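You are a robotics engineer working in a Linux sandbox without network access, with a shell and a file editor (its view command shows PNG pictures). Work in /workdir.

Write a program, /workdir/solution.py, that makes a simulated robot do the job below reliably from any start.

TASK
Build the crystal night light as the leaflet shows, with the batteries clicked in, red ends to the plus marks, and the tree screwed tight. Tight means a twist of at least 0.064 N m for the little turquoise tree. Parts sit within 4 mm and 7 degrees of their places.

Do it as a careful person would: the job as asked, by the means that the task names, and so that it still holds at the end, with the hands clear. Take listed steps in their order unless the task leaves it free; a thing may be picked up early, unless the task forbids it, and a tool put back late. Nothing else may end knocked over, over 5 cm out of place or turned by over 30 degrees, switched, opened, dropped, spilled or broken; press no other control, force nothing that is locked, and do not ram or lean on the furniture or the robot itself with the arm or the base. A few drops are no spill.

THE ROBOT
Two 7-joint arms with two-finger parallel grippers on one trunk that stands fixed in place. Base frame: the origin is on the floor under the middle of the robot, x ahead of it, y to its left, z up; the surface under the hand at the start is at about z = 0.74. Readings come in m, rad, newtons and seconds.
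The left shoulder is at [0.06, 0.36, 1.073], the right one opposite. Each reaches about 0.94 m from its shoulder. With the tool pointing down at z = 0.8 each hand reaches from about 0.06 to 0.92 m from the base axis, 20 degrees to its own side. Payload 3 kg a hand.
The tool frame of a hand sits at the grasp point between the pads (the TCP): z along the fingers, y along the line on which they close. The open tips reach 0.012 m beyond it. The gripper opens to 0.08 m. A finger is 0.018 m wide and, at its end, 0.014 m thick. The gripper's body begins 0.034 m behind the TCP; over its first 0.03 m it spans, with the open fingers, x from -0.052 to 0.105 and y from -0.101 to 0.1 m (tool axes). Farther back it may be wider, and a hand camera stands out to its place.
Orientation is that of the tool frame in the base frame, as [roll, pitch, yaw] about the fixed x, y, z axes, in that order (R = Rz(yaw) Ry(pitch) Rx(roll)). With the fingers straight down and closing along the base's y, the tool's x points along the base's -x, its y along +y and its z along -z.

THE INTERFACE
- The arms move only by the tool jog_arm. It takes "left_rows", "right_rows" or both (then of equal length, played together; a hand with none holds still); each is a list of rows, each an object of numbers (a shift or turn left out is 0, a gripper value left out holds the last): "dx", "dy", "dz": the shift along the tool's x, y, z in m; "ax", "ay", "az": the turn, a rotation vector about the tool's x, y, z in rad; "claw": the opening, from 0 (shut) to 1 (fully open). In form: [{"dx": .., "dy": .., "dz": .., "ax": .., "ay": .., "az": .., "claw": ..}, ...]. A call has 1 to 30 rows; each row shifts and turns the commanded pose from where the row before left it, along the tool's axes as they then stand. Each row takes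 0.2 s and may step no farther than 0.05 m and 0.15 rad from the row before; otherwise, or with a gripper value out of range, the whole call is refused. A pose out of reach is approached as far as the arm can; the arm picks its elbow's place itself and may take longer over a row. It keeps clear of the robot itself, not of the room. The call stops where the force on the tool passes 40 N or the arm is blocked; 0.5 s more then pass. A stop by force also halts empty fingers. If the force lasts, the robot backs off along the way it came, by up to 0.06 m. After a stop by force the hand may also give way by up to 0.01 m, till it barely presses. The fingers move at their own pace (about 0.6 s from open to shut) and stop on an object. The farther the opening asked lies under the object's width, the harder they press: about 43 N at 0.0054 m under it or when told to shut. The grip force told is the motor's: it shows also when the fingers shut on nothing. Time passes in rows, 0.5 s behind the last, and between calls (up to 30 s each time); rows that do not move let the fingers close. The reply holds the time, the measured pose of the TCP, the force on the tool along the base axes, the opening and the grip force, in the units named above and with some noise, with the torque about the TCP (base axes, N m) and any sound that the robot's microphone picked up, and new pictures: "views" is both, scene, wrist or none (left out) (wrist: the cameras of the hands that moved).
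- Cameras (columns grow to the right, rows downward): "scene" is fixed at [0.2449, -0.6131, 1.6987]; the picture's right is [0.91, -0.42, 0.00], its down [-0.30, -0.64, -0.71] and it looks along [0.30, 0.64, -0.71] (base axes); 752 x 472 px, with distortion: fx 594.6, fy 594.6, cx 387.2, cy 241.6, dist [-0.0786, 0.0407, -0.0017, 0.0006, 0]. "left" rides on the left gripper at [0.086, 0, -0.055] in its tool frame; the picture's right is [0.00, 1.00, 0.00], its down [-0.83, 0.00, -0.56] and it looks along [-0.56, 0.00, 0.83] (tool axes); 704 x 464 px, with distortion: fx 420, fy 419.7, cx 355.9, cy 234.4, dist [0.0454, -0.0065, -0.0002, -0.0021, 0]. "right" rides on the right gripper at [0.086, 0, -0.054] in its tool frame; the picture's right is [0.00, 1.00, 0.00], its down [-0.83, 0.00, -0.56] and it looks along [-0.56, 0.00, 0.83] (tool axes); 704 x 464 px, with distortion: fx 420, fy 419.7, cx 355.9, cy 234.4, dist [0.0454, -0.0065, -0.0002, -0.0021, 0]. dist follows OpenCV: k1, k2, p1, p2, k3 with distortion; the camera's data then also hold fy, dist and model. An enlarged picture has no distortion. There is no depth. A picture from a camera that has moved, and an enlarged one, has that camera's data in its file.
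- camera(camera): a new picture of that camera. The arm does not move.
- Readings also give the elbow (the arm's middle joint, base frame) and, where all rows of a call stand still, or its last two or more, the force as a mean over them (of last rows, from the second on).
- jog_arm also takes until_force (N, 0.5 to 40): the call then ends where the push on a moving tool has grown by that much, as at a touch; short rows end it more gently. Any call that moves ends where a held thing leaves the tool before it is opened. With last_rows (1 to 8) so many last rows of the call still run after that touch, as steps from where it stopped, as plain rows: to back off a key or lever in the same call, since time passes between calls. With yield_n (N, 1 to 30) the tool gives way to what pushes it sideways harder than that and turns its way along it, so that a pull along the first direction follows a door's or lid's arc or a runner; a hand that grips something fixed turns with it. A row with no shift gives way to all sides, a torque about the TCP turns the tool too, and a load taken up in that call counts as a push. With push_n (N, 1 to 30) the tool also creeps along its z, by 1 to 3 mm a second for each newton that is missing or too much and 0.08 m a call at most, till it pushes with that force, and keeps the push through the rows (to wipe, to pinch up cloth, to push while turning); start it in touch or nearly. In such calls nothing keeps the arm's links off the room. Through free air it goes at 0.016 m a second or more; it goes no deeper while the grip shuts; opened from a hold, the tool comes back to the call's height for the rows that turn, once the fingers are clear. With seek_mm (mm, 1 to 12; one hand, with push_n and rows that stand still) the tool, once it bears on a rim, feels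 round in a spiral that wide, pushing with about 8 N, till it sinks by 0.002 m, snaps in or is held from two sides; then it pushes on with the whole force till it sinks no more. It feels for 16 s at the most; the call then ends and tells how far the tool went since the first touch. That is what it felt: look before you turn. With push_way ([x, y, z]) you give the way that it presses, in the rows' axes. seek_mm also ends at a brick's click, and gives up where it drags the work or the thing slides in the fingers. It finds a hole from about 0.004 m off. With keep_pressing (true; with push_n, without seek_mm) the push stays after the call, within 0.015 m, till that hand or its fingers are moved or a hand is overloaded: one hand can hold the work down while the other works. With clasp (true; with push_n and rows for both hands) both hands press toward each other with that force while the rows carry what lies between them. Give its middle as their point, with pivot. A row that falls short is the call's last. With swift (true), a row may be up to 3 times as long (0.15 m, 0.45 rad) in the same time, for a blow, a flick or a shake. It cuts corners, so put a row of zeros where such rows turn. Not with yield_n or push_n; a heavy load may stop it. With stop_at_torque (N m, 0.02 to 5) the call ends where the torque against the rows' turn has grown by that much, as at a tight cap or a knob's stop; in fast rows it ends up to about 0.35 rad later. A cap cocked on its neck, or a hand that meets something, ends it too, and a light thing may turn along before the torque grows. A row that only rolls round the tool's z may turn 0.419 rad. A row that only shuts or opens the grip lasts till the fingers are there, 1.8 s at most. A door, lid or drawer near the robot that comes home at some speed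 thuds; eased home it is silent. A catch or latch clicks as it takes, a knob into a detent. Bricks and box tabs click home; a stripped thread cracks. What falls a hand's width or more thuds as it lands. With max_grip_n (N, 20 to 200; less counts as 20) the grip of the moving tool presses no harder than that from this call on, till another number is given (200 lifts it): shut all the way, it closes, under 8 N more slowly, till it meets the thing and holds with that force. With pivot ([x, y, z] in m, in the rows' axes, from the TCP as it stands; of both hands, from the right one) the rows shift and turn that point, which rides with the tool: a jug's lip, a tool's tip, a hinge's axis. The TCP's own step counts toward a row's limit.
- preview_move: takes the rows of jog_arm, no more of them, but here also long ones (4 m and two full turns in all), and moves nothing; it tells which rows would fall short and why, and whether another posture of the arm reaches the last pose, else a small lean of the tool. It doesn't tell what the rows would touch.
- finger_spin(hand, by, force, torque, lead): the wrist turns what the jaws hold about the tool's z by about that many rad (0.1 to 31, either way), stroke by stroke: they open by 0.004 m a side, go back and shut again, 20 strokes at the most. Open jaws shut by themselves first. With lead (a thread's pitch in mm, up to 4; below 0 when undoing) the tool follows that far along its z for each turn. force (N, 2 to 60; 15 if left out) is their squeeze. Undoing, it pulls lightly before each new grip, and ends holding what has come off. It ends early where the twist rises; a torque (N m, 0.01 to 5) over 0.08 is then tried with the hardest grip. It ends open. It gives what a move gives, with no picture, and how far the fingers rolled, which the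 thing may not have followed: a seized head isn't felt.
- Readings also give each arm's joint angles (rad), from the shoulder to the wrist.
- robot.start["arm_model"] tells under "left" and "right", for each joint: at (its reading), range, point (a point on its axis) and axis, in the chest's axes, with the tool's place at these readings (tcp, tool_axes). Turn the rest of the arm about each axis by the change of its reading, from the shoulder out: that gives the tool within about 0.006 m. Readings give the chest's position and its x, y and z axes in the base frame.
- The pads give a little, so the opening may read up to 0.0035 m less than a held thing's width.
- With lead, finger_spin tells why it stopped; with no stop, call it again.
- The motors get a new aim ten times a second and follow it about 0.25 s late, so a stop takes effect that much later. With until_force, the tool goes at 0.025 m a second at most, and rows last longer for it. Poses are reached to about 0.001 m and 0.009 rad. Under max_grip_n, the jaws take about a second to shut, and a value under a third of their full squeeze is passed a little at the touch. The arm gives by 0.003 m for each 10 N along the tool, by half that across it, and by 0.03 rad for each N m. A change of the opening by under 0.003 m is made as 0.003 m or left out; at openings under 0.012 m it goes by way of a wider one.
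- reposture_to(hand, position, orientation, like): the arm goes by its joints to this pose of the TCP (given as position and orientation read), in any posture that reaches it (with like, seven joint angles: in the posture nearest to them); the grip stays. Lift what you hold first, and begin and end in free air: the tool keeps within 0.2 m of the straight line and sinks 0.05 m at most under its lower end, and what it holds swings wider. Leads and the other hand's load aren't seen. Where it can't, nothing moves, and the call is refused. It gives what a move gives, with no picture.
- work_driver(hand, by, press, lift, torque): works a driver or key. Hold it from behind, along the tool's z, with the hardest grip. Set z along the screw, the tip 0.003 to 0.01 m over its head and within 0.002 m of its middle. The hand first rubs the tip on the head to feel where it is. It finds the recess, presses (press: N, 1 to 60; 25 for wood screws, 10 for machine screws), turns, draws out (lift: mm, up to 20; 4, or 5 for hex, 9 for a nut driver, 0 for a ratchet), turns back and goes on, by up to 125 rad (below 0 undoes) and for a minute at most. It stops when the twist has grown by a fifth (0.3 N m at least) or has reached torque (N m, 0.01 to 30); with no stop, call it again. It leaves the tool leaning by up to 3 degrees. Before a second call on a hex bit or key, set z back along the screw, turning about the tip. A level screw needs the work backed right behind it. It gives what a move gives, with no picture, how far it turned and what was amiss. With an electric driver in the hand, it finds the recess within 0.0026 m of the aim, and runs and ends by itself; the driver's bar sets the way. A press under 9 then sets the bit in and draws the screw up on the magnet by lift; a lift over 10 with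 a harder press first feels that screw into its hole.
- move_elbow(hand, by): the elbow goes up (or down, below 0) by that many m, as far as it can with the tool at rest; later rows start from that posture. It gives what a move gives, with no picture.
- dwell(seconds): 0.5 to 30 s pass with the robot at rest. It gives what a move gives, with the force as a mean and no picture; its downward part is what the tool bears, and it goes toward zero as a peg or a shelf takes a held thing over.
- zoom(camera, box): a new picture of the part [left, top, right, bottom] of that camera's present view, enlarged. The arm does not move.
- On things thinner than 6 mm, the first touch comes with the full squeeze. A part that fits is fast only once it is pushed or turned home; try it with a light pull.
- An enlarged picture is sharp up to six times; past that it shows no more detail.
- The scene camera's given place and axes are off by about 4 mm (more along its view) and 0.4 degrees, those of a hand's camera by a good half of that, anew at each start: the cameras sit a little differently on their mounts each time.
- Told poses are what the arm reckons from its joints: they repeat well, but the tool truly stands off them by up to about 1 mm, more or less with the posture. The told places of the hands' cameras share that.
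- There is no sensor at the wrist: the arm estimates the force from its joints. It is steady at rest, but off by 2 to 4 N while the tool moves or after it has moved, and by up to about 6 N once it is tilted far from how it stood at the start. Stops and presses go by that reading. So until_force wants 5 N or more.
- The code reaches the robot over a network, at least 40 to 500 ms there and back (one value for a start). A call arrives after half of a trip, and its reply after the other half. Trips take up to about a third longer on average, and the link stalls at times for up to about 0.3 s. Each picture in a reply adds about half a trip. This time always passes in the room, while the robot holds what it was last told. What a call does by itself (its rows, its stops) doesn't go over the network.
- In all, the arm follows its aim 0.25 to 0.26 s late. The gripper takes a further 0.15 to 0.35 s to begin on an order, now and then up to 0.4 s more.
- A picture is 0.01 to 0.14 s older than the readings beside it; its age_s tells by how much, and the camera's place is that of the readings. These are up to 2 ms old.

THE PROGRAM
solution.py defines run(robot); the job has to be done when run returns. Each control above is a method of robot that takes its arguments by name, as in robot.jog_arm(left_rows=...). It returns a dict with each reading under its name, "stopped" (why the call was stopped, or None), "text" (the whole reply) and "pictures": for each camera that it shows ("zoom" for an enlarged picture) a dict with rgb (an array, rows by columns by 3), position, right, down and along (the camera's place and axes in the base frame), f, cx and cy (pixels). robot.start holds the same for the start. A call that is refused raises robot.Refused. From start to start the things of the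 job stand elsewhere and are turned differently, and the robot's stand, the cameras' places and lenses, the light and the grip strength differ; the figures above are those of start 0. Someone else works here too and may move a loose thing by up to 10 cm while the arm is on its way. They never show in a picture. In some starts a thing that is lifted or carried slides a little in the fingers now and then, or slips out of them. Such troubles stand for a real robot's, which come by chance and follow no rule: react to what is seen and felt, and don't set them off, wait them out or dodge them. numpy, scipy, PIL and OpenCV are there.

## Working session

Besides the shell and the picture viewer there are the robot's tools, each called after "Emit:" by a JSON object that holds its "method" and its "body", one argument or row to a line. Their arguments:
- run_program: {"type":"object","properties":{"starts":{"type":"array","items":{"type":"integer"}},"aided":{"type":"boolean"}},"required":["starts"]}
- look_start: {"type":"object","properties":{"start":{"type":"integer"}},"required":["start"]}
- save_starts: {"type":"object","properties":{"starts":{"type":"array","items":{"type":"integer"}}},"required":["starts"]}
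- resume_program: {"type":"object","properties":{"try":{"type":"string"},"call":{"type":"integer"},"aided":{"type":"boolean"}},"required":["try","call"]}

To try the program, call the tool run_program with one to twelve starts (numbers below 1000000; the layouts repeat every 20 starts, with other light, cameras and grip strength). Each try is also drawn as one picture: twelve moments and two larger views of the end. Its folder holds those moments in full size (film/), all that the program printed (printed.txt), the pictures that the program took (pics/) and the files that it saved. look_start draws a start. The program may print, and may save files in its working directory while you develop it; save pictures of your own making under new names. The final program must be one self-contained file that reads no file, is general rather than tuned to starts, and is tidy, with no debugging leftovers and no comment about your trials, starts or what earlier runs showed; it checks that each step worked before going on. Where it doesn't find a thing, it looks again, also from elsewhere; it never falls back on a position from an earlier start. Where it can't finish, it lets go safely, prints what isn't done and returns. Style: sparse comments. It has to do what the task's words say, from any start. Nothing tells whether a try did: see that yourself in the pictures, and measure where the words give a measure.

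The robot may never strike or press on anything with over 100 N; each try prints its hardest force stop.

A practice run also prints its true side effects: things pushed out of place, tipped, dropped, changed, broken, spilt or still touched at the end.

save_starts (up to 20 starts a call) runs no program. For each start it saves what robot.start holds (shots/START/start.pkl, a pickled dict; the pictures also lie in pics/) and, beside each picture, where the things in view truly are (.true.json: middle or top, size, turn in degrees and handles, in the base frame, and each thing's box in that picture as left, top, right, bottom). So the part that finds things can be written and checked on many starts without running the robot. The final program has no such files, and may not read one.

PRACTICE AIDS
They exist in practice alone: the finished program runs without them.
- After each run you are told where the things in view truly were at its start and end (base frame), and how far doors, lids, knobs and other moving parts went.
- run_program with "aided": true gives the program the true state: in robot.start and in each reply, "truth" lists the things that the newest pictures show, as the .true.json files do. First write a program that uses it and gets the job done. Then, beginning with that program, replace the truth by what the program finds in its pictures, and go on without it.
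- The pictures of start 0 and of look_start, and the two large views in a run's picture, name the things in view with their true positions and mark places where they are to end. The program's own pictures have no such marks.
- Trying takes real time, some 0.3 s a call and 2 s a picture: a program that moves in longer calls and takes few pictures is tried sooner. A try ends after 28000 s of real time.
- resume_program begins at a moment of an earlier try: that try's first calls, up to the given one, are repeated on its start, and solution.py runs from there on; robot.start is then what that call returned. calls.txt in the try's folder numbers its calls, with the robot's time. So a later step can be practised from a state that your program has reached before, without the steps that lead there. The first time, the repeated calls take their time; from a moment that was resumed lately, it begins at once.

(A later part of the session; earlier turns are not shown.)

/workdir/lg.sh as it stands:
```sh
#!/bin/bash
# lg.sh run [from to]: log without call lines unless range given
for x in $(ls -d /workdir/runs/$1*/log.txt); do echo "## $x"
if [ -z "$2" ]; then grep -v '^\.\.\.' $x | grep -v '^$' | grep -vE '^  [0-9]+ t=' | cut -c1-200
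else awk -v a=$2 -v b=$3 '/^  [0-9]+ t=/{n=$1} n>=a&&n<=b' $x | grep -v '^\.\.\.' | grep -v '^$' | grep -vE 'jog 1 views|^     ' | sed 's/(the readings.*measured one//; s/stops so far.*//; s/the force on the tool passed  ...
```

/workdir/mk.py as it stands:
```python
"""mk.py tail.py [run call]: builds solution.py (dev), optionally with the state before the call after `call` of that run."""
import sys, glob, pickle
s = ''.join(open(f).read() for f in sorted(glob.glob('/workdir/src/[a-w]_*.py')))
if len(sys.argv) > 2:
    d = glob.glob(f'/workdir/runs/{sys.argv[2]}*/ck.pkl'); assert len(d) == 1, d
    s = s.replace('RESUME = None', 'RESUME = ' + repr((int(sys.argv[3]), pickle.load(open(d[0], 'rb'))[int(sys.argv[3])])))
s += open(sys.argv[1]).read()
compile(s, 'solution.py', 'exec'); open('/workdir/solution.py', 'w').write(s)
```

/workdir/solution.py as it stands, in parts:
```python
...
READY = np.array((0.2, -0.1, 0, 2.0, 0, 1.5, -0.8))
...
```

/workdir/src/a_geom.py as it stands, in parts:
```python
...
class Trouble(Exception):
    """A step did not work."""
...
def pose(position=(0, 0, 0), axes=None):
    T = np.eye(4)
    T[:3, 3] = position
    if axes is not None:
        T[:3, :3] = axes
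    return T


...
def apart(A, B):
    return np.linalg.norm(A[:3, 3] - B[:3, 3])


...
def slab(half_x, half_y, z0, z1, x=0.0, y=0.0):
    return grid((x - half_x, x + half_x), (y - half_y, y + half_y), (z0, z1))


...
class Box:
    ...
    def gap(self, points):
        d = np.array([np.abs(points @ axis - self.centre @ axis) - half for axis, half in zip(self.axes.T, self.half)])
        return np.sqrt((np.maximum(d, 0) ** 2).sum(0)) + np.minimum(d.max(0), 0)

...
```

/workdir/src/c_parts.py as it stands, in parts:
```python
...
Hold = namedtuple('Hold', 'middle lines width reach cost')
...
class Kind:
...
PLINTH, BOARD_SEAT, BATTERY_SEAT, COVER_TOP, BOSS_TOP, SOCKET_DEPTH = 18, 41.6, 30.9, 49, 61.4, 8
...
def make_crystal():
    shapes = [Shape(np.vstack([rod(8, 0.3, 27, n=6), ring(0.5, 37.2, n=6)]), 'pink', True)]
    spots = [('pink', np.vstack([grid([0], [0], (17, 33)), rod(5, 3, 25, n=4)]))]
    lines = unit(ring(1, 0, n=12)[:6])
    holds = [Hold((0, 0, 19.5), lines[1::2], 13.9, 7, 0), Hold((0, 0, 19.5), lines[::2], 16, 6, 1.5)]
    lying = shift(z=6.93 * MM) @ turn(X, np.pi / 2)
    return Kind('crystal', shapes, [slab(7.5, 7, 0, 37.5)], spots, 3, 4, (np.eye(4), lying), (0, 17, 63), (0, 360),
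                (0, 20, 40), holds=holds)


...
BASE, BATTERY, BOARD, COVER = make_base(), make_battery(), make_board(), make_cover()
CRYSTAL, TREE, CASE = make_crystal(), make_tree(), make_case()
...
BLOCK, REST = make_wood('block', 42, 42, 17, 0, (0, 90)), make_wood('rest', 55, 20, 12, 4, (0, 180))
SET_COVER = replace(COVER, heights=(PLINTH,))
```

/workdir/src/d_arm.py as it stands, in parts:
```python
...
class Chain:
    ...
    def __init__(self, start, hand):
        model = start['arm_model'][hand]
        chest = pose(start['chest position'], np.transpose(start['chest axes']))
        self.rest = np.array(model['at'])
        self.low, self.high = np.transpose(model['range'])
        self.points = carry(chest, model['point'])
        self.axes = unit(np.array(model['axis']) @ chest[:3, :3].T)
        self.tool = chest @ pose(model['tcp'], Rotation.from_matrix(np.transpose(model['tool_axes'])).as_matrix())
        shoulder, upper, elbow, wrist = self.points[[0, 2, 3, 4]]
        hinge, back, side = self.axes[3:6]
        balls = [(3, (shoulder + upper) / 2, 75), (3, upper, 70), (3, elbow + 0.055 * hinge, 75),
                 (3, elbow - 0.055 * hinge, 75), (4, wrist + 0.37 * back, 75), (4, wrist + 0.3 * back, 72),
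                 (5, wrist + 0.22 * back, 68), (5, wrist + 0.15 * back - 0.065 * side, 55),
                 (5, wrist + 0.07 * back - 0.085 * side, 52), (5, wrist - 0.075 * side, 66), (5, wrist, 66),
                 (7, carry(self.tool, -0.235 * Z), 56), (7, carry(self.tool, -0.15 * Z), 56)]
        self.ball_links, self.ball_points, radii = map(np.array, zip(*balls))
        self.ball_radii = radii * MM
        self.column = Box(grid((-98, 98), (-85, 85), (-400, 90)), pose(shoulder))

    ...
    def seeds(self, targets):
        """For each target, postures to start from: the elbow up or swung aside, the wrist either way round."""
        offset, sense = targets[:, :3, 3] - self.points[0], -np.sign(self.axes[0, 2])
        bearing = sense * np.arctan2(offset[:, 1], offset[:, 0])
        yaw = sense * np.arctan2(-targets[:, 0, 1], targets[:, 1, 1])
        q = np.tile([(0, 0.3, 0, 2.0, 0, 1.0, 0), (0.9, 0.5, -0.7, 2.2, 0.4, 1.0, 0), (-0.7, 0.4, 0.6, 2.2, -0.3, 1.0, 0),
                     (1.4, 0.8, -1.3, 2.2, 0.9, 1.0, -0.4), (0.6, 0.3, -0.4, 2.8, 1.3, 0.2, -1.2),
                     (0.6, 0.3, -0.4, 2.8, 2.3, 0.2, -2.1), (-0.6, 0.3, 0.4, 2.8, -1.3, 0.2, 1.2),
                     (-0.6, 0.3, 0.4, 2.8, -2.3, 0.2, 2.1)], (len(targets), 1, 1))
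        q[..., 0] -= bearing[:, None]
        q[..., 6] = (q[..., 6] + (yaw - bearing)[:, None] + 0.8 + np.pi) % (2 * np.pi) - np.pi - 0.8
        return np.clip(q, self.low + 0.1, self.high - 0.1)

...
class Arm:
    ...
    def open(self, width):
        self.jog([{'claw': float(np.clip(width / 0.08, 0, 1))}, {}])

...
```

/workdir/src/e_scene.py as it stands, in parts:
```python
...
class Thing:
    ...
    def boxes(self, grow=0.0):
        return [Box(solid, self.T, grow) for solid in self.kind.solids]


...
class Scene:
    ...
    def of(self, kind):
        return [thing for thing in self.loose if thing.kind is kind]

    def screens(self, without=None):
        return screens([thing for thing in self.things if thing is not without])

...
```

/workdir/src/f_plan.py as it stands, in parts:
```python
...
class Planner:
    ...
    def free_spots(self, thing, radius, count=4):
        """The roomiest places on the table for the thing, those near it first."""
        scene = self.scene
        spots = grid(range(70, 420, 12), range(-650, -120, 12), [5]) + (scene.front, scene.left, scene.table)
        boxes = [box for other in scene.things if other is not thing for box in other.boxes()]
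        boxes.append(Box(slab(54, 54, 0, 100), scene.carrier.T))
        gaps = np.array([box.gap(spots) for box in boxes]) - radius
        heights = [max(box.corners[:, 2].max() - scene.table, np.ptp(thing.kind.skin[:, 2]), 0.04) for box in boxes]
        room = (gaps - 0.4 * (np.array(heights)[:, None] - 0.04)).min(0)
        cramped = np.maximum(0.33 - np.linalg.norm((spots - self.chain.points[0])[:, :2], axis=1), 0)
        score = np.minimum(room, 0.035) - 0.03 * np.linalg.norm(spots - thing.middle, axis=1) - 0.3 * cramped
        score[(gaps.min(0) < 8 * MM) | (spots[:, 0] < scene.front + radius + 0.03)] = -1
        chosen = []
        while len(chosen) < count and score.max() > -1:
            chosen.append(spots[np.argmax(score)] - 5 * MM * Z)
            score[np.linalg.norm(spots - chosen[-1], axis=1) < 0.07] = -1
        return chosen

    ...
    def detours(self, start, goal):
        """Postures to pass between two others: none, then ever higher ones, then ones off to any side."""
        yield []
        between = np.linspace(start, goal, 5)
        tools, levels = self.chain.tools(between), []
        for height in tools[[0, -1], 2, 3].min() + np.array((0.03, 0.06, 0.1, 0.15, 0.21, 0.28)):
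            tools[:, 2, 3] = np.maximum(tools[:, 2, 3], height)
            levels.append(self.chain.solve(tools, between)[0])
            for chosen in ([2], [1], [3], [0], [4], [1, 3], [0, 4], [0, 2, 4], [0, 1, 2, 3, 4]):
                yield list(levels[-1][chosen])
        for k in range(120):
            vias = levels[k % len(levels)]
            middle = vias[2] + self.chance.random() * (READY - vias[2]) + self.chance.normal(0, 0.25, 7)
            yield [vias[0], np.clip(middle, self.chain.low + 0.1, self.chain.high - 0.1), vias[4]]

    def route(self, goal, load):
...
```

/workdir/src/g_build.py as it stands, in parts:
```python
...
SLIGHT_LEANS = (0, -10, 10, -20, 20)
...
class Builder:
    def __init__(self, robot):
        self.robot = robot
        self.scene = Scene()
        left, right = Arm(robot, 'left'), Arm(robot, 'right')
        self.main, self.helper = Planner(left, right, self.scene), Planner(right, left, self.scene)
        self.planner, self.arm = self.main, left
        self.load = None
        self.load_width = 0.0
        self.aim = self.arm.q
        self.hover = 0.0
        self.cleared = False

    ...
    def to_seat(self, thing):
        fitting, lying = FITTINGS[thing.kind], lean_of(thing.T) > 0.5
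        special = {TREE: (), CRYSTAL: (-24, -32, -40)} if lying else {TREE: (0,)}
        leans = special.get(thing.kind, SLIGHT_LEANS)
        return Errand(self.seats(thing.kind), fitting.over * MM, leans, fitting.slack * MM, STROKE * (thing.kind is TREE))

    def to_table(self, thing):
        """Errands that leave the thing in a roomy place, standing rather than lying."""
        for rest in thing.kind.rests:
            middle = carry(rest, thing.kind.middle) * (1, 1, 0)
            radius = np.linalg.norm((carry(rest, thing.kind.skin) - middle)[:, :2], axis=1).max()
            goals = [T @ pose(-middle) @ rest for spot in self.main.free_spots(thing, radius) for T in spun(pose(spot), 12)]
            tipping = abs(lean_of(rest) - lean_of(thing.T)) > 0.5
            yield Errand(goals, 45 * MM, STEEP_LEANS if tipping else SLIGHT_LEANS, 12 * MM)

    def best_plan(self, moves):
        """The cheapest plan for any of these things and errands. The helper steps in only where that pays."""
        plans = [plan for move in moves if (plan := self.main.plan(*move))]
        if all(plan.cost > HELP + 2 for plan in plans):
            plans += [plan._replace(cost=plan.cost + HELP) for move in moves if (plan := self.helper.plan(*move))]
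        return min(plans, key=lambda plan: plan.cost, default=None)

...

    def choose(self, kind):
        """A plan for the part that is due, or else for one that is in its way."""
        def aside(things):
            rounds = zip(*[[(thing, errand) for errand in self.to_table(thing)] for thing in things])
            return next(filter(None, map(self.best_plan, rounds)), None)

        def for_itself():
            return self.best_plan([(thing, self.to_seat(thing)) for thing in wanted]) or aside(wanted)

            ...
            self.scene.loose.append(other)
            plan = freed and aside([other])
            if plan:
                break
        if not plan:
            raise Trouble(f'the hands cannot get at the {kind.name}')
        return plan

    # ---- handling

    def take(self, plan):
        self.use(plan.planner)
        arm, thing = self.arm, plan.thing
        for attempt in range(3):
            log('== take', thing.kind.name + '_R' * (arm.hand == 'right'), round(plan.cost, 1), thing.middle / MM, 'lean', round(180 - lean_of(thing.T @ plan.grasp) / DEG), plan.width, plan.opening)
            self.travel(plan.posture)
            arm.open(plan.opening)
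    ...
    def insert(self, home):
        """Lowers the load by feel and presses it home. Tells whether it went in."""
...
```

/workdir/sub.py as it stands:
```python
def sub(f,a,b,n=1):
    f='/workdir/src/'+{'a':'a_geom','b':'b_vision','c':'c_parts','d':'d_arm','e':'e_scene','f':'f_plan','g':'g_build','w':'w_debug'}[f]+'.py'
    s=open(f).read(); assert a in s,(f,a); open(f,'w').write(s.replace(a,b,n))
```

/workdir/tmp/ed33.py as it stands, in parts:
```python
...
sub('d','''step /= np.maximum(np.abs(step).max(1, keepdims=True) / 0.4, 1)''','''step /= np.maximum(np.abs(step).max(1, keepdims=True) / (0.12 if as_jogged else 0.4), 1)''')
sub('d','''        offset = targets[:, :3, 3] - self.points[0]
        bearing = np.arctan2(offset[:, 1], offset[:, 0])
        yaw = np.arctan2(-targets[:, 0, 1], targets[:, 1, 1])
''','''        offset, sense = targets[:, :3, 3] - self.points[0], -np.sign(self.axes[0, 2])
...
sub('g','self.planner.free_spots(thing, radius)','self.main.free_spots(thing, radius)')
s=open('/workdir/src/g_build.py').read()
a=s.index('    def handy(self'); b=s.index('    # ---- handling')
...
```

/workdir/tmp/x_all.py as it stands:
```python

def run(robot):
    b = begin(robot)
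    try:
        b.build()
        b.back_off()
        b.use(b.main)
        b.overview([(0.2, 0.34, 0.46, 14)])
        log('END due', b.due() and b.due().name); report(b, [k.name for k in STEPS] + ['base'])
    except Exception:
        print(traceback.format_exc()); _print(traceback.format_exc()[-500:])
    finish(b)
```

View /workdir/tmp/m.png

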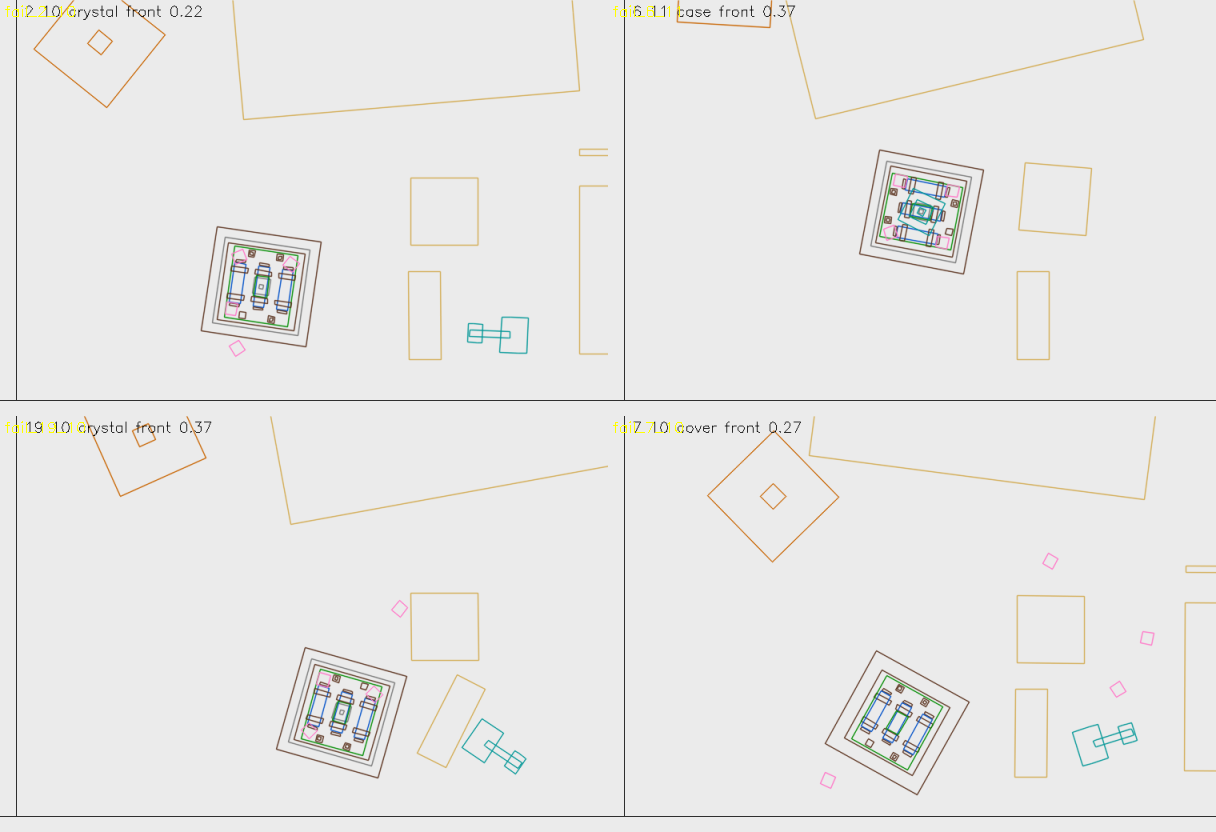

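```bash
cd /workdir && cat > tmp/ed38.py <<'E'
import sys,re; sys.path.insert(0,'/workdir')
from sub import sub
sub('d','''        hinge, back, side = self.axes[3:6]
''','''        self.sense = -np.sign(self.axes[0, 2])
        hinge, back, side = self.axes[3:6] * [[1], [self.sense], [1]]
''')
sub('d','''        offset, sense = targets[:, :3, 3] - self.points[0], -np.sign(self.axes[0, 2])
        bearing = sense * np.arctan2(offset[:, 1], offset[:, 0])
        yaw = sense * np''','''        offset = targets[:, :3, 3] - self.points[0]
        bearing = self.sense * np.arctan2(offset[:, 1], offset[:, 0])
        yaw = self.sense * np''')
sub('c','''    holds = [Hold((0, 0, 19.5), lines[1::2], 13.9, 7, 0), Hold((0, 0, 19.5), lines[::2], 16, 6, 1.5)]
''','''    holds = [Hold((0, 0, 19.5), lines[1::2], 13.9, 7, 0), Hold((0, 0, 19.5), lines[::2], 16, 6, 1.5),
             Hold((0, 0, 23), lines[1::2], 13.9, 4, 3)]
''')
sub('c','''SET_COVER = replace(COVER, heights=(PLINTH,))
''','''SET_COVER = replace(COVER, heights=(PLINTH,))
LAMP = Kind('lamp', [], [slab(54, 54, 0, PLINTH + COVER_TOP), slab(41, 41, 0, 97)], [], 0)
''')
sub('f','''        boxes = [box for other in scene.things if other is not thing for box in other.boxes()]
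        boxes.append(Box(slab(54, 54, 0, 100), scene.carrier.T))
''','''        boxes = [box for other in scene.things + [scene.lamp()] if other is not thing for box in other.boxes()]
''')
sub('e','''    def screens(self, without=None):''','''    def lamp(self):
        """The room that the cover and the crystals will take up."""
        base = next(thing for thing in [self.carrier] + self.fitted if thing.kind is BASE)
        return Thing(LAMP, base.T)

    def screens(self, without=None):''')
sub('f','''            vias = levels[k % len(levels)]
            middle = vias[2] + self.chance.random() * (READY - vias[2]) + self.chance.normal(0, 0.25, 7)
            yield [vias[0], np.clip(middle, self.chain.low + 0.1, self.chain.high - 0.1), vias[4]]
''','''            vias = levels[k % len(levels)][::2] + self.chance.normal(0, [[0.04], [0.25], [0.04]], (3, 7))
            vias[1] += self.chance.random() * (READY - vias[1])
            yield list(np.clip(vias, self.chain.low + 0.06, self.chain.high - 0.06))
''')
sub('g','STEEP_LEANS if tipping else SLIGHT_LEANS, 12','STEEP_LEANS if tipping else SLIGHT_LEANS + (-32, 32), 12')
s=open('/workdir/src/g_build.py').read()
a=s.index('    def choose(self'); b=s.index('    # ---- handling')
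s=s[:a]+'''    def aside(self, things):
        """A plan that moves one of these things to a roomy place."""
        rounds = zip(*[[(thing, errand) for errand in self.to_table(thing)] for thing in things])
        return next(filter(None, map(self.best_plan, rounds)), None)

    def clear_lamp(self):
        """A plan for a part that would be hard to get at once the lamp stands tall beside it."""
        scene, lamp = self.scene, self.scene.lamp()
        for thing in scene.of(TREE) + scene.of(CRYSTAL):
            if thing.merit and apart(pose(thing.middle), lamp.T) < 0.19:
                scene.fixed.append(lamp)
                later = self.aside([thing])
                scene.fixed.remove(lamp)
                now = (not later or later.cost > 7) and self.aside([thing])
                if now and (not later or later.cost > now.cost + 2):
                    return now
        return None

    def choose(self, kind):
        """A plan for the part that is due, or else for one that is in the way."""
        def for_itself():
            return self.best_plan([(thing, self.to_seat(thing)) for thing in wanted]) or self.aside(wanted)

        if kind is COVER and self.clearings < 3 and (plan := self.clear_lamp()):
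            self.clearings += 1
            return plan
        wanted = [thing for thing in self.scene.of(kind) if thing.merit]
        if not wanted:
            raise Trouble(f'no {kind.name} is seen')
        plan = for_itself()
        neighbours = [other for other in self.scene.loose if other.kind.holds and other.merit and other not in wanted]
        neighbours.sort(key=lambda other: min(box.gap(thing.middle) for thing in wanted for box in other.boxes()))
        for other in [] if plan else neighbours[:4]:
            self.scene.loose.remove(other)
            freed = for_itself()
            self.scene.loose.append(other)
            plan = freed and self.aside([other])
            if plan:
                break
        if not plan:
            raise Trouble(f'the hands cannot get at the {kind.name}')
        return plan

'''+s[b:]
s=s.replace('self.cleared = False','self.clearings = 0')
open('/workdir/src/g_build.py','w').write(s)
E
python tmp/ed38.py; cd tmp; rm -f fail_* way_*; export OMP_NUM_THREADS=1 OPENBLAS_NUM_THREADS=1; (HELP=-10 python dry.py 0 '[0]' 18 7 16 5; python dry.py 0 '[0]' 18 7 6 ) & (python dry.py 0 '[10]' 2 19 7;  python dry.py 0 '[11]' 6; python dry.py 0 '[0]' 17 2); wait
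```

```text
2 10 ok 33s  bat3 bat5 bat6 boa4 cry6* cov2 cry2 cry2 cry3 cry3 tre4* tre5 cas3
18 0 ok 65s  cal4 bat-8R bat-2R* bat-7R bat-2R* bat-7R boa-7R cov-8R cry-9R cry-9R cry-8R cry-7R tre-6R* tre-9R cas2
19 10 ok 36s  bat2 bat3 bat3 boa1 cov1 cry1 cry2 cry2 cry4 tre4* tre1 cas2
7 10 ok 28s  bat2 bat4 bat4* bat3 boa3 cov2 cry1 cry1 cry2 cal4 cry5R tre4* tre1 cas2
7 0 ok 49s  cal4 bat-8R bat-5R bat-3R boa-6R cov2 cry-9R cry-9R cry-8R cry-5R tre-4R* tre-0R* tre2 cas2
6 11 FAIL 38s  bat2 bat3 bat3 boa1 cov1 cry1 cry1 cry1 cry2 tre1* [tre moved [577. -38.]] tre5* tre1 <the hands cannot get at the case> <the hands cannot get at the case> <the hands cannot get at the case>
16 0 ok 53s  cal4 bat-8R bat-6R bat-2R* bat-7R boa-6R cov-7R cry-9R cry-9R cry-9R cry-9R tre-6R* tre-9R cas2
17 0 ok 32s  bat2 bat3 bat11 boa5 tre5* cov2 cry1 cry1 cry2 cry2 tre1 cas1
2 0 ok 30s  bat5 bat6 cal4 bat8R boa3 cry5* cov5 cry1 cry1 cry2 cry3 tre4* tre1 cas1
5 0 ok 56s  cal4 bat-8R bat-7R bat-4R boa-8R cov-7R cry-9R cry-9R cry-9R cry-8R tre-6R* tre-9R cas2
18 0 ok 42s  bat3 bat7* bat3 bat8* bat4 boa3 cov2 cry1 cry2 cry4 cry5 tre4* tre2 cas2
7 0 ok 28s  bat2 bat5 bat9 boa5 cov2 cry1 cry2 cry3 cry3 tre1* tre6* tre2 cas2
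6 0 ok 26s  bat2 bat3 cal4 bat13R boa4 cov1 cry1 cry1 cry3 cry3* cry10 tre4* tre1 cas1
```

```bash
cd /workdir; python mk.py tmp/x_all.py
```

```text
(no output)
```

Emit:
{"method": "run_program", "body": {
  "starts": [27,37,38,22],
  "aided": true
}}

```text
start 27: the program ran to its end; ended at 722 s after 391 calls; force stops 0; side effects: none; picture: runs/025_start27/film.png
truly, at the start (base frame, m): weighted lamp base middle [0.369, 0.263, 0.764], turned 81.0 degrees; green lamp board middle [0.298, 0.421, 0.746], turned -100.0 degrees; lamp cover middle [0.428, 0.459, 0.775], turned 5.0 degrees; rose quartz crystal middle [0.587, 0.294, 0.759], turned -75.0 degrees; rose quartz crystal middle [0.486, 0.275, 0.759], turned -97.0 degrees; rose quartz crystal middle [0.51, 0.014, 0.759], turned 71.0 degrees; rose quartz crystal middle [0.471, 0.016, 0.759], turned -79.0 degrees; clear case middle [0.664, 0.484, 0.822], turned 171.0 degrees; blue battery middle [0.365, 0.076, 0.747], turned 152.0 degrees; blue battery middle [0.484, 0.217, 0.747], turned 115.0 degrees; blue battery middle [0.317, 0.397, 0.749], turned -98.0 degrees; little turquoise tree middle [0.557, 0.156, 0.761], turned 123.0 degrees; leaflet middle [0.742, 0.181, 0.873], turned -97.0 degrees; green sign middle [0.531, -0.165, 0.779], turned -90.0 degrees; crystal block middle [0.456, 0.1, 0.748], turned -90.0 degrees; stand shelf middle [0.462, -0.165, 0.758], turned -90.0 degrees
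truly, at the end (base frame, m): weighted lamp base middle [0.37, 0.263, 0.764], turned 81.0 degrees; lamp cover middle [0.37, 0.263, 0.793], turned -9.0 degrees; rose quartz crystal middle [0.333, 0.236, 0.818], turned -69.0 degrees; rose quartz crystal middle [0.397, 0.225, 0.818], turned -129.0 degrees; rose quartz crystal middle [0.51, 0.064, 0.747], turned -109.0 degrees; rose quartz crystal middle [0.409, 0.29, 0.818], turned -9.0 degrees; clear case middle [0.664, 0.484, 0.822], turned 171.0 degrees; little turquoise tree middle [0.557, 0.156, 0.761], turned 123.0 degrees; stepped side middle [0.433, -0.551, 0.85], turned -90.0 degrees; stepped side middle [0.433, -0.599, 0.85], turned -90.0 degrees; slotted block middle [0.434, -0.575, 0.75], turned -90.0 degrees; purple amethyst tree middle [0.401, -0.665, 0.772], turned -90.0 degrees; walnut stand base middle [0.433, -0.4, 0.749], turned -90.0 degrees; leaflet middle [0.742, 0.181, 0.873], turned -97.0 degrees; crystal block middle [0.456, 0.1, 0.748], turned -90.0 degrees; leaflet middle [0.72, -0.33, 0.873], turned -90.0 degrees
269 Setback: the arm was stopped: stopped (left hand): the held thing left the tool; the commanded pose is now the measured one
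309 Setback: the hands cannot get at the crystal
319 Setback: the hands cannot get at the crystal
329 Setback: the hands cannot get at the crystal
339 Setback: the hands cannot get at the crystal
349 Setback: the hands cannot get at the crystal
359 Setback: the hands cannot get at the crystal
369 Setback: the hands cannot get at the crystal
379 Setback: the hands cannot get at the crystal
389 Setback: the hands cannot get at the crystal

start 37: the program ran to its end; ended at 798 s after 411 calls; force stops 0; side effects: none; picture: runs/025_start37/film.png
truly, at the start (base frame, m): weighted lamp base middle [0.425, 0.279, 0.764], turned -87.0 degrees; green lamp board middle [0.296, 0.425, 0.746], turned -91.0 degrees; lamp cover middle [0.428, 0.431, 0.775], turned 177.0 degrees; rose quartz crystal middle [0.297, 0.018, 0.759], turned -61.0 degrees; rose quartz crystal middle [0.566, 0.199, 0.759], turned 75.0 degrees; rose quartz crystal middle [0.541, 0.165, 0.759], turned -89.0 degrees; rose quartz crystal middle [0.269, 0.077, 0.759], turned 123.0 degrees; clear case middle [0.579, 0.517, 0.822], turned 93.0 degrees; blue battery middle [0.538, 0.295, 0.747], turned -121.0 degrees; blue battery middle [0.494, 0.005, 0.747], turned -46.0 degrees; blue battery middle [0.331, 0.27, 0.747], turned -97.0 degrees; little turquoise tree middle [0.274, 0.264, 0.761], turned -39.0 degrees; leaflet middle [0.727, 0.137, 0.873], turned -100.0 degrees; green sign middle [0.531, -0.165, 0.779], turned -90.0 degrees; leaflet middle [0.72, -0.33, 0.873], turned -90.0 degrees; stand shelf middle [0.462, -0.165, 0.758], turned -90.0 degrees
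truly, at the end (base frame, m): weighted lamp base middle [0.424, 0.278, 0.764], turned -87.0 degrees; lamp cover middle [0.424, 0.279, 0.793], turned -177.0 degrees; rose quartz crystal middle [0.456, 0.313, 0.818], turned -26.0 degrees; rose quartz crystal middle [0.394, 0.244, 0.818], turned 93.0 degrees; rose quartz crystal middle [0.459, 0.248, 0.818], turned -87.0 degrees; rose quartz crystal middle [0.39, 0.309, 0.818], turned -145.0 degrees; clear case middle [0.424, 0.278, 0.84], turned 93.0 degrees; little turquoise tree middle [0.424, 0.279, 0.855], turned 165.0 degrees; stepped side middle [0.433, -0.551, 0.85], turned -90.0 degrees; stepped side middle [0.433, -0.599, 0.85], turned -90.0 degrees; slotted block middle [0.434, -0.575, 0.75], turned -90.0 degrees; purple amethyst tree middle [0.401, -0.665, 0.772], turned -90.0 degrees; walnut stand base middle [0.433, -0.4, 0.749], turned -90.0 degrees; leaflet middle [0.727, 0.137, 0.873], turned -100.0 degrees; crystal block middle [0.456, 0.1, 0.748], turned -90.0 degrees; leaflet middle [0.72, -0.33, 0.873], turned -90.0 degrees

start 38: the program ran to its end; ended at 1029 s after 505 calls; force stops 0; side effects: none; picture: runs/025_start38/film.png
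truly, at the start (base frame, m): weighted lamp base middle [0.33, 0.185, 0.764], turned -96.0 degrees; green lamp board middle [0.319, 0.411, 0.746], turned -70.0 degrees; lamp cover middle [0.529, 0.271, 0.775], turned -171.0 degrees; rose quartz crystal middle [0.342, 0.323, 0.759], turned 57.0 degrees; rose quartz crystal middle [0.581, -0.045, 0.759], turned 138.0 degrees; rose quartz crystal middle [0.568, 0.106, 0.759], turned 139.0 degrees; rose quartz crystal middle [0.435, 0.249, 0.759], turned -63.0 degrees; clear case middle [0.573, 0.464, 0.822], turned 87.0 degrees; blue battery middle [0.526, 0.15, 0.747], turned 78.0 degrees; blue battery middle [0.289, 0.04, 0.747], turned -166.0 degrees; blue battery middle [0.305, 0.437, 0.749], turned 14.0 degrees; little turquoise tree middle [0.281, -0.021, 0.761], turned 83.0 degrees; crystal block middle [0.456, 0.05, 0.748], turned -90.0 degrees; battery rest middle [0.326, 0.075, 0.748], turned -90.0 degrees; leaflet middle [0.726, 0.173, 0.873], turned -92.0 degrees; green sign middle [0.531, -0.215, 0.779], turned -90.0 degrees
truly, at the end (base frame, m): weighted lamp base middle [0.33, 0.185, 0.764], turned -96.0 degrees; lamp cover middle [0.329, 0.185, 0.793], turned 174.0 degrees; rose quartz crystal middle [0.299, 0.221, 0.818], turned -66.0 degrees; rose quartz crystal middle [0.293, 0.155, 0.818], turned 173.0 degrees; rose quartz crystal middle [0.359, 0.149, 0.818], turned 115.0 degrees; rose quartz crystal middle [0.365, 0.214, 0.818], turned -66.0 degrees; clear case middle [0.329, 0.184, 0.84], turned 83.0 degrees; little turquoise tree middle [0.329, 0.185, 0.855], turned 28.0 degrees; stepped side middle [0.433, -0.601, 0.85], turned -90.0 degrees; stepped side middle [0.433, -0.649, 0.85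], turned -90.0 degrees; walnut stand base middle [0.433, -0.45, 0.749], turned -90.0 degrees; leaflet middle [0.726, 0.173, 0.873], turned -92.0 degrees; slotted block middle [0.434, -0.625, 0.75], turned -90.0 degrees; purple amethyst tree middle [0.401, -0.715, 0.772], turned -90.0 degrees; leaflet middle [0.72, -0.38, 0.873], turned -90.0 degrees; crystal block middle [0.456, 0.05, 0.748], turned -90.0 degrees
139 Setback: the fingers did not get down to the battery

start 22: the program ran to its end; ended at 1189 s after 601 calls; force stops 0; side effects: none; picture: runs/025_start22/film.png
truly, at the start (base frame, m): weighted lamp base middle [0.458, 0.256, 0.764], turned -88.0 degrees; green lamp board middle [0.337, 0.516, 0.746], turned -153.0 degrees; lamp cover middle [0.284, 0.378, 0.775], turned -178.0 degrees; rose quartz crystal middle [0.351, 0.188, 0.759], turned -12.0 degrees; rose quartz crystal middle [0.455, 0.38, 0.759], turned 56.0 degrees; rose quartz crystal middle [0.466, -0.015, 0.759], turned -149.0 degrees; rose quartz crystal middle [0.395, 0.41, 0.759], turned -178.0 degrees; clear case middle [0.518, 0.485, 0.822], turned 105.0 degrees; blue battery middle [0.247, 0.255, 0.747], turned -21.0 degrees; blue battery middle [0.267, 0.187, 0.747], turned 61.0 degrees; blue battery middle [0.456, 0.028, 0.747], turned 23.0 degrees; little turquoise tree middle [0.347, 0.02, 0.761], turned 95.0 degrees; crystal block middle [0.456, 0.1, 0.748], turned -90.0 degrees; green sign middle [0.531, -0.165, 0.779], turned -90.0 degrees; leaflet middle [0.687, 0.149, 0.873], turned -85.0 degrees; stand shelf middle [0.462, -0.165, 0.758], turned -90.0 degrees
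truly, at the end (base frame, m): weighted lamp base middle [0.458, 0.256, 0.764], turned -88.0 degrees; lamp cover middle [0.457, 0.256, 0.793], turned -178.0 degrees; rose quartz crystal middle [0.488, 0.291, 0.818], turned -28.0 degrees; rose quartz crystal middle [0.491, 0.224, 0.818], turned 33.0 degrees; rose quartz crystal middle [0.423, 0.287, 0.818], turned -148.0 degrees; rose quartz crystal middle [0.425, 0.221, 0.818], turned -85.0 degrees; clear case middle [0.456, 0.256, 0.84], turned 92.0 degrees; little turquoise tree middle [0.457, 0.256, 0.855], turned 5.0 degrees; stepped side middle [0.433, -0.551, 0.85], turned -90.0 degrees; stepped side middle [0.433, -0.599, 0.85], turned -90.0 degrees; slotted block middle [0.434, -0.575, 0.75], turned -90.0 degrees; purple amethyst tree middle [0.401, -0.665, 0.772], turned -90.0 degrees; leaflet middle [0.687, 0.149, 0.873], turned -85.0 degrees; walnut stand base middle [0.433, -0.4, 0.749], turned -90.0 degrees; crystal block middle [0.456, 0.1, 0.748], turned -90.0 degrees; leaflet middle [0.72, -0.33, 0.873], turned -90.0 degrees
219 Setback: the cover is not in the fingers as it was taken
229 Setback: the cover is not where it was
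255 Setback: there is no clear way
445 Setback: no crystal is seen
```

```bash
cd /workdir && sed -i "s/elif m:=re.match(r'\\\\\[\\\\d+\\\\\] top/elif m:=re.match(r'\\\\[\\\\d+\\\\] rolled (\\\\S+) (.*)',l): out+=f' rolled{float(m[1]):.1f}'+('T' if 'rose to the torque' in m[2] else '['+m[2][:120]+']')\n        &/; /if ' fin ' in l/d" sm.py; python sm.py 025 | cut -c1-200; W=250 ./lg.sh 025_start27 258 272
```

```text
## 025_start22
[31] calibration [ 0.3 -0.64 -1.28 -0.93 1.97 0.62 -1.5 -0.36 0. 0. 0. -1.89] [0.55 0.9 0.77 0.93]
33 battery c5.4 l20 w14 load0.91/0.7/4 h6.5 <snap> h-0.8 S0.89/0.5
61 battery c6.4 l10 w14 h5.8 <snap> h0.3 S0.89/1.3
[109] calibration [ 0.01 -1.55 3.81 2.79 -2.41 -0.67 0.59 -1.12 0. 0. 0. 1.37] [0.79 0.93 0.78 0.9 ]
109 battery_R c7.9 l0 w14 h4.2 <snap> h-0.4 S0.93/0.2
140 board c2.7 l0 w17 insp0.57 h-0.4 h-0.7 S0.96/0.2
173 crystal c4.7 l20 w16
198 cover c4.7 l20 w24 R load0.34/2.3/1
Setback: the cover is not in the fingers as it was taken load0.24/0.8/7 insp0.05
Setback: the cover is not where it was
240 cover c2.2 l0 w24
Setback: there is no clear way R h-0.5 h-0.6 S0.99/0.5
285 crystal c0.9 l0 w14 h-0.2 h-0.2 S0.88/0.8
313 crystal c1.9 l0 w14 h7.6 seek h0.1 S0.88/1.8
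345 crystal c6.5 l32 w16 R E78/95@376
382 crystal c4.4 l0 w16 E86/146@404
412 crystal c10.7 l24 w16 h1.2 h1.1 S0.82/1.0
Setback: no crystal is seen
455 crystal c1.5 l0 w14
460 crystal c1.5 l0 w14 h-0.7 h-0.7 S0.88/0.5
489 tree c3.9 l32 w50 load0.82/2.2/3
515 tree c0.9 l0 w50 load0.69/0.3/0 load0.66/1.1/1 h10.7 seek h5.1 rolled18.4T S0.72/1.3
572 case c0.9 l0 w23 h-0.2 h-0.3 S0.88/0.7
[601] END due None
## 025_start27
[39] calibration [-0.8 -1.18 1.59 -2.59 -2.82 -0.03 -1.73 -0.82 0. 0. 0. -0.66] [0.79 0.94 0.94 0.87]
41 battery c2.4 l0 w14 h5.0 <snap> h-0.5 S0.92/0.3
70 battery c5.4 l0 w14 h3.5 <snap> h-1.0 S0.89/0.8
98 battery c8.7 l10 w14 h4.2 <snap> h-0.8 E78/134@127 S0.91/1.3
132 board c5.0 l10 w17 load0.88/5.0/3 h-0.5 h-0.6 E84/262@159 S0.92/0.5
164 cover c2.0 l10 w24 load0.94/5.0/1 h-0.3 h-0.5 S0.98/0.3
192 crystal c1.6 l10 w14
196 crystal c1.7 l10 w14 h-0.1 h-0.2 S0.87/0.3
223 crystal c1.7 l0 w14 h-0.2 h-0.2 S0.88/0.8
253 crystal c2.9 l20 w14
256 crystal c2.9 l20 w14 dq0.63@269 <thud>
Setback: the arm was stopped: stopped (left hand): the held thing left the tool; the commanded pose is now the
279 crystal c3.1 l10 w14
283 crystal c3.0 l10 w14 h0.7 h0.5 E64/225@305 S0.84/0.8
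Setback: the hands cannot get at the crystal
Setback: the hands cannot get at the crystal
Setback: the hands cannot get at the crystal
Setback: the hands cannot get at the crystal
Setback: the hands cannot get at the crystal
Setback: the hands cannot get at the crystal
Setback: the hands cannot get at the crystal
Setback: the hands cannot get at the crystal
Setback: the hands cannot get at the crystal
[391] END due crystal
## 025_start37
[32] calibration [-0.38 0.15 5.55 2.46 -0.88 -0.66 3.13 0.14 0. 0. 0. 2.08] [0.8 0.96 0.82 0.92]
34 battery c2.2 l0 w14 h5.1 <snap> h0.3 S0.9/1.0
63 battery c3.4 l0 w14 h5.7 <snap> h0.6 S0.91/1.3
91 battery c10.6 l20 w14 h-0.3 h-2.8 <snap> top-0.6 S0.89/0.4
132 board c4.7 l20 w25 h0.3 h-0.3 S0.88/0.8
161 tree c5.2 l56 w50
186 cover c1.5 l0 w24 h0.0 h-0.1 S0.99/1.2
214 crystal c1.1 l0 w14 h8.8 seek h0.5 S0.88/0.9
242 crystal c1.3 l0 w14
246 crystal c1.3 l0 w14 load0.85/2.5/1 h0.7 h0.6 S0.88/0.9
274 crystal c2.0 l10 w14 h0.8 h0.8 S0.81/0.3
302 crystal c2.2 l10 w14
306 crystal c2.2 l10 w14 h0.6 h0.6 S0.81/0.6
333 tree c1.1 l0 w50 h1.7 h1.6 rolled18.4T S0.69/0.9
383 case c1.2 l0 w23 load0.96/4.9/0 car0.47 car0.38 h0.1 h-0.2 S0.95/0.5
[411] END due None
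## 025_start38
[34] calibration [-0.28 -3.69 1.18 0.32 -0.82 -1.52 1.87 -2.05 0. 0. 0. 1.23] [0.75 0.91 0.79 0.73]
36 battery c2.9 l0 w14 h4.2 <snap> h-0.1 S0.91/0.4
67 battery c6.8 l20 w50 insp0.5 load0.95/3.1/1 insp0.51
94 battery c3.3 l0 w14 h4.5 <snap> h-0.4 S0.91/1.1
124 battery c7.0 l10 w14
129 battery c6.4 l32 w14
Setback: the fingers did not get down to the battery
150 battery c7.0 l10 w14
155 battery c6.4 l10 w50
159 battery c7.5 l20 w14 load0.67/0.8/0 load0.67/0.4/1
186 battery c4.4 l10 w14 h3.6 <snap> h-1.0 E65/141@211 S0.92/0.7
215 board c3.3 l20 w25 insp0.53 insp0.5 load0.66/0.2/0 load0.69/0.1/0 h0.1 h-0.3 S0.96/0.5
247 cover c2.0 l10 w24 h-0.4 h-0.7 S0.99/0.2
276 crystal c1.5 l0 w14
280 crystal c1.5 l0 w14 h-0.2 h-0.2 S0.88/1.0
306 crystal c1.9 l10 w14
310 crystal c1.9 l10 w14 h0.0 h0.0 S0.86/0.5
337 crystal c3.3 l20 w14 h-0.7 h-0.7 S0.85/1.0
366 crystal c3.7 l20 w14
370 crystal c4.3 l20 w14 h-0.9 h-0.9 S0.85/0.2
397 tree c4.0 l32 w50
422 tree c2.1 l0 w50 h1.7 h1.7 rolled18.8T S0.74/1.0
475 case c2.1 l0 w23 h-0.6 h-0.6 S0.86/0.4
[505] END due None
## /workdir/runs/025_start27/log.txt
  258 t=481.8 jog L2  p=[519.6  22.5 826.1] F=[ 0.2  0.7 -1.8] w=30.3 g=0    
  259 t=482.8 jog L1 views=wrist p=[519.6  22.5 826.1] F=[ 0.2  0.6 -1.8] w=30.3 g=0    
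[259] inspect crystal False [0.89] [-0.04 -0.47 -0.    0.    0.    1.09]
  260 t=484.9 jog L6  p=[514.7  18.7 794. ] F=[ 0.7 -0.1 -1.2] w=30.3 g=0    
  261 t=485.9 jog L1 views=wrist p=[514.9  18.9 794.2] F=[ 0.8 -0.1 -1.2] w=30.3 g=0    
[261] inspect crystal False [0.92] [-0.01  0.1   0.    0.    0.   -0.46]
  262 t=487.6 jog L4 until=9 p=[513.   17.1 783.2] F=[ 0.5 -0.1 -2.2] w=30.3 g=0    
  263 t=489.8 jog L7 until=9 p=[512.5  15.2 766.3] F=[ 1.3  0.5 -1.4] w=30.3 g=0    
  264 t=491.5 jog L3 max_g=40 p=[512.5  15.2 766.3] F=[ 1.3  0.4 -1.4] w=13.3 g=26    
  265 t=493.1 jog L4  p=[512.5  15.5 781.3] F=[ 1.3  0.4 -2.1] w=13.3 g=26    
  266 t=494.3 jog L2  p=[512.2  15.7 805.9] F=[-0.8 -0.7 -2.8] w=13.3 g=26    
  267 t=495.2 jog L1 views=wrist p=[512.2  15.6 806.1] F=[-0.8 -0.7 -2.6] w=13.3 g=26    
[267] load crystal 0.85 [ 0.13  0.19 -0.06 -0.35 -0.09 -0.6 ] 
  268 t=497.0 rep L0  p=[512.1  15.8 866.8] F=[-0.3 -0.7 -3.1] w=13.3 g=26  q=0.44,0.42,0.14,2.06,0.39,0.82,0.99 way=0.13  
  269 t=498.4 rep L0  p=[488.4  65.1 872. ] F=[-0.2  2.3 -1. ] w=0.0 g=19 dq=0.63 q=0.40,0.31,0.14,2.21,0.38,0.80,0.87 way=0.15 stopped: the held thing left the tool; the commanded pose is now the measured one heard: thud
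Setback: the arm was stopped: stopped (left hand): the held thing left the tool; the commanded pose is now the measured one
  270 t=500.6 rep L0  p=[ 458.5  -15.1 1069.1] F=[ 0.8  0.3 -2.1] w=0.0 g=19  q=0.60,0.26,0.05,1.71,0.29,1.60,0.59 way=0.81  
  271 t=501.6 jog L1 views=wrist p=[ 458.6  -15.  1068.7] F=[ 0.8  0.2 -1.9] w=0.0 g=19    
  272 t=503.6 rep L0  p=[ 598.7   45.2 1069.5] F=[ 1.6  0.5 -1.9] w=0.0 g=19  q=0.46,0.59,-0.01,1.20,0.23,1.83,0.45 way=0.51  
```

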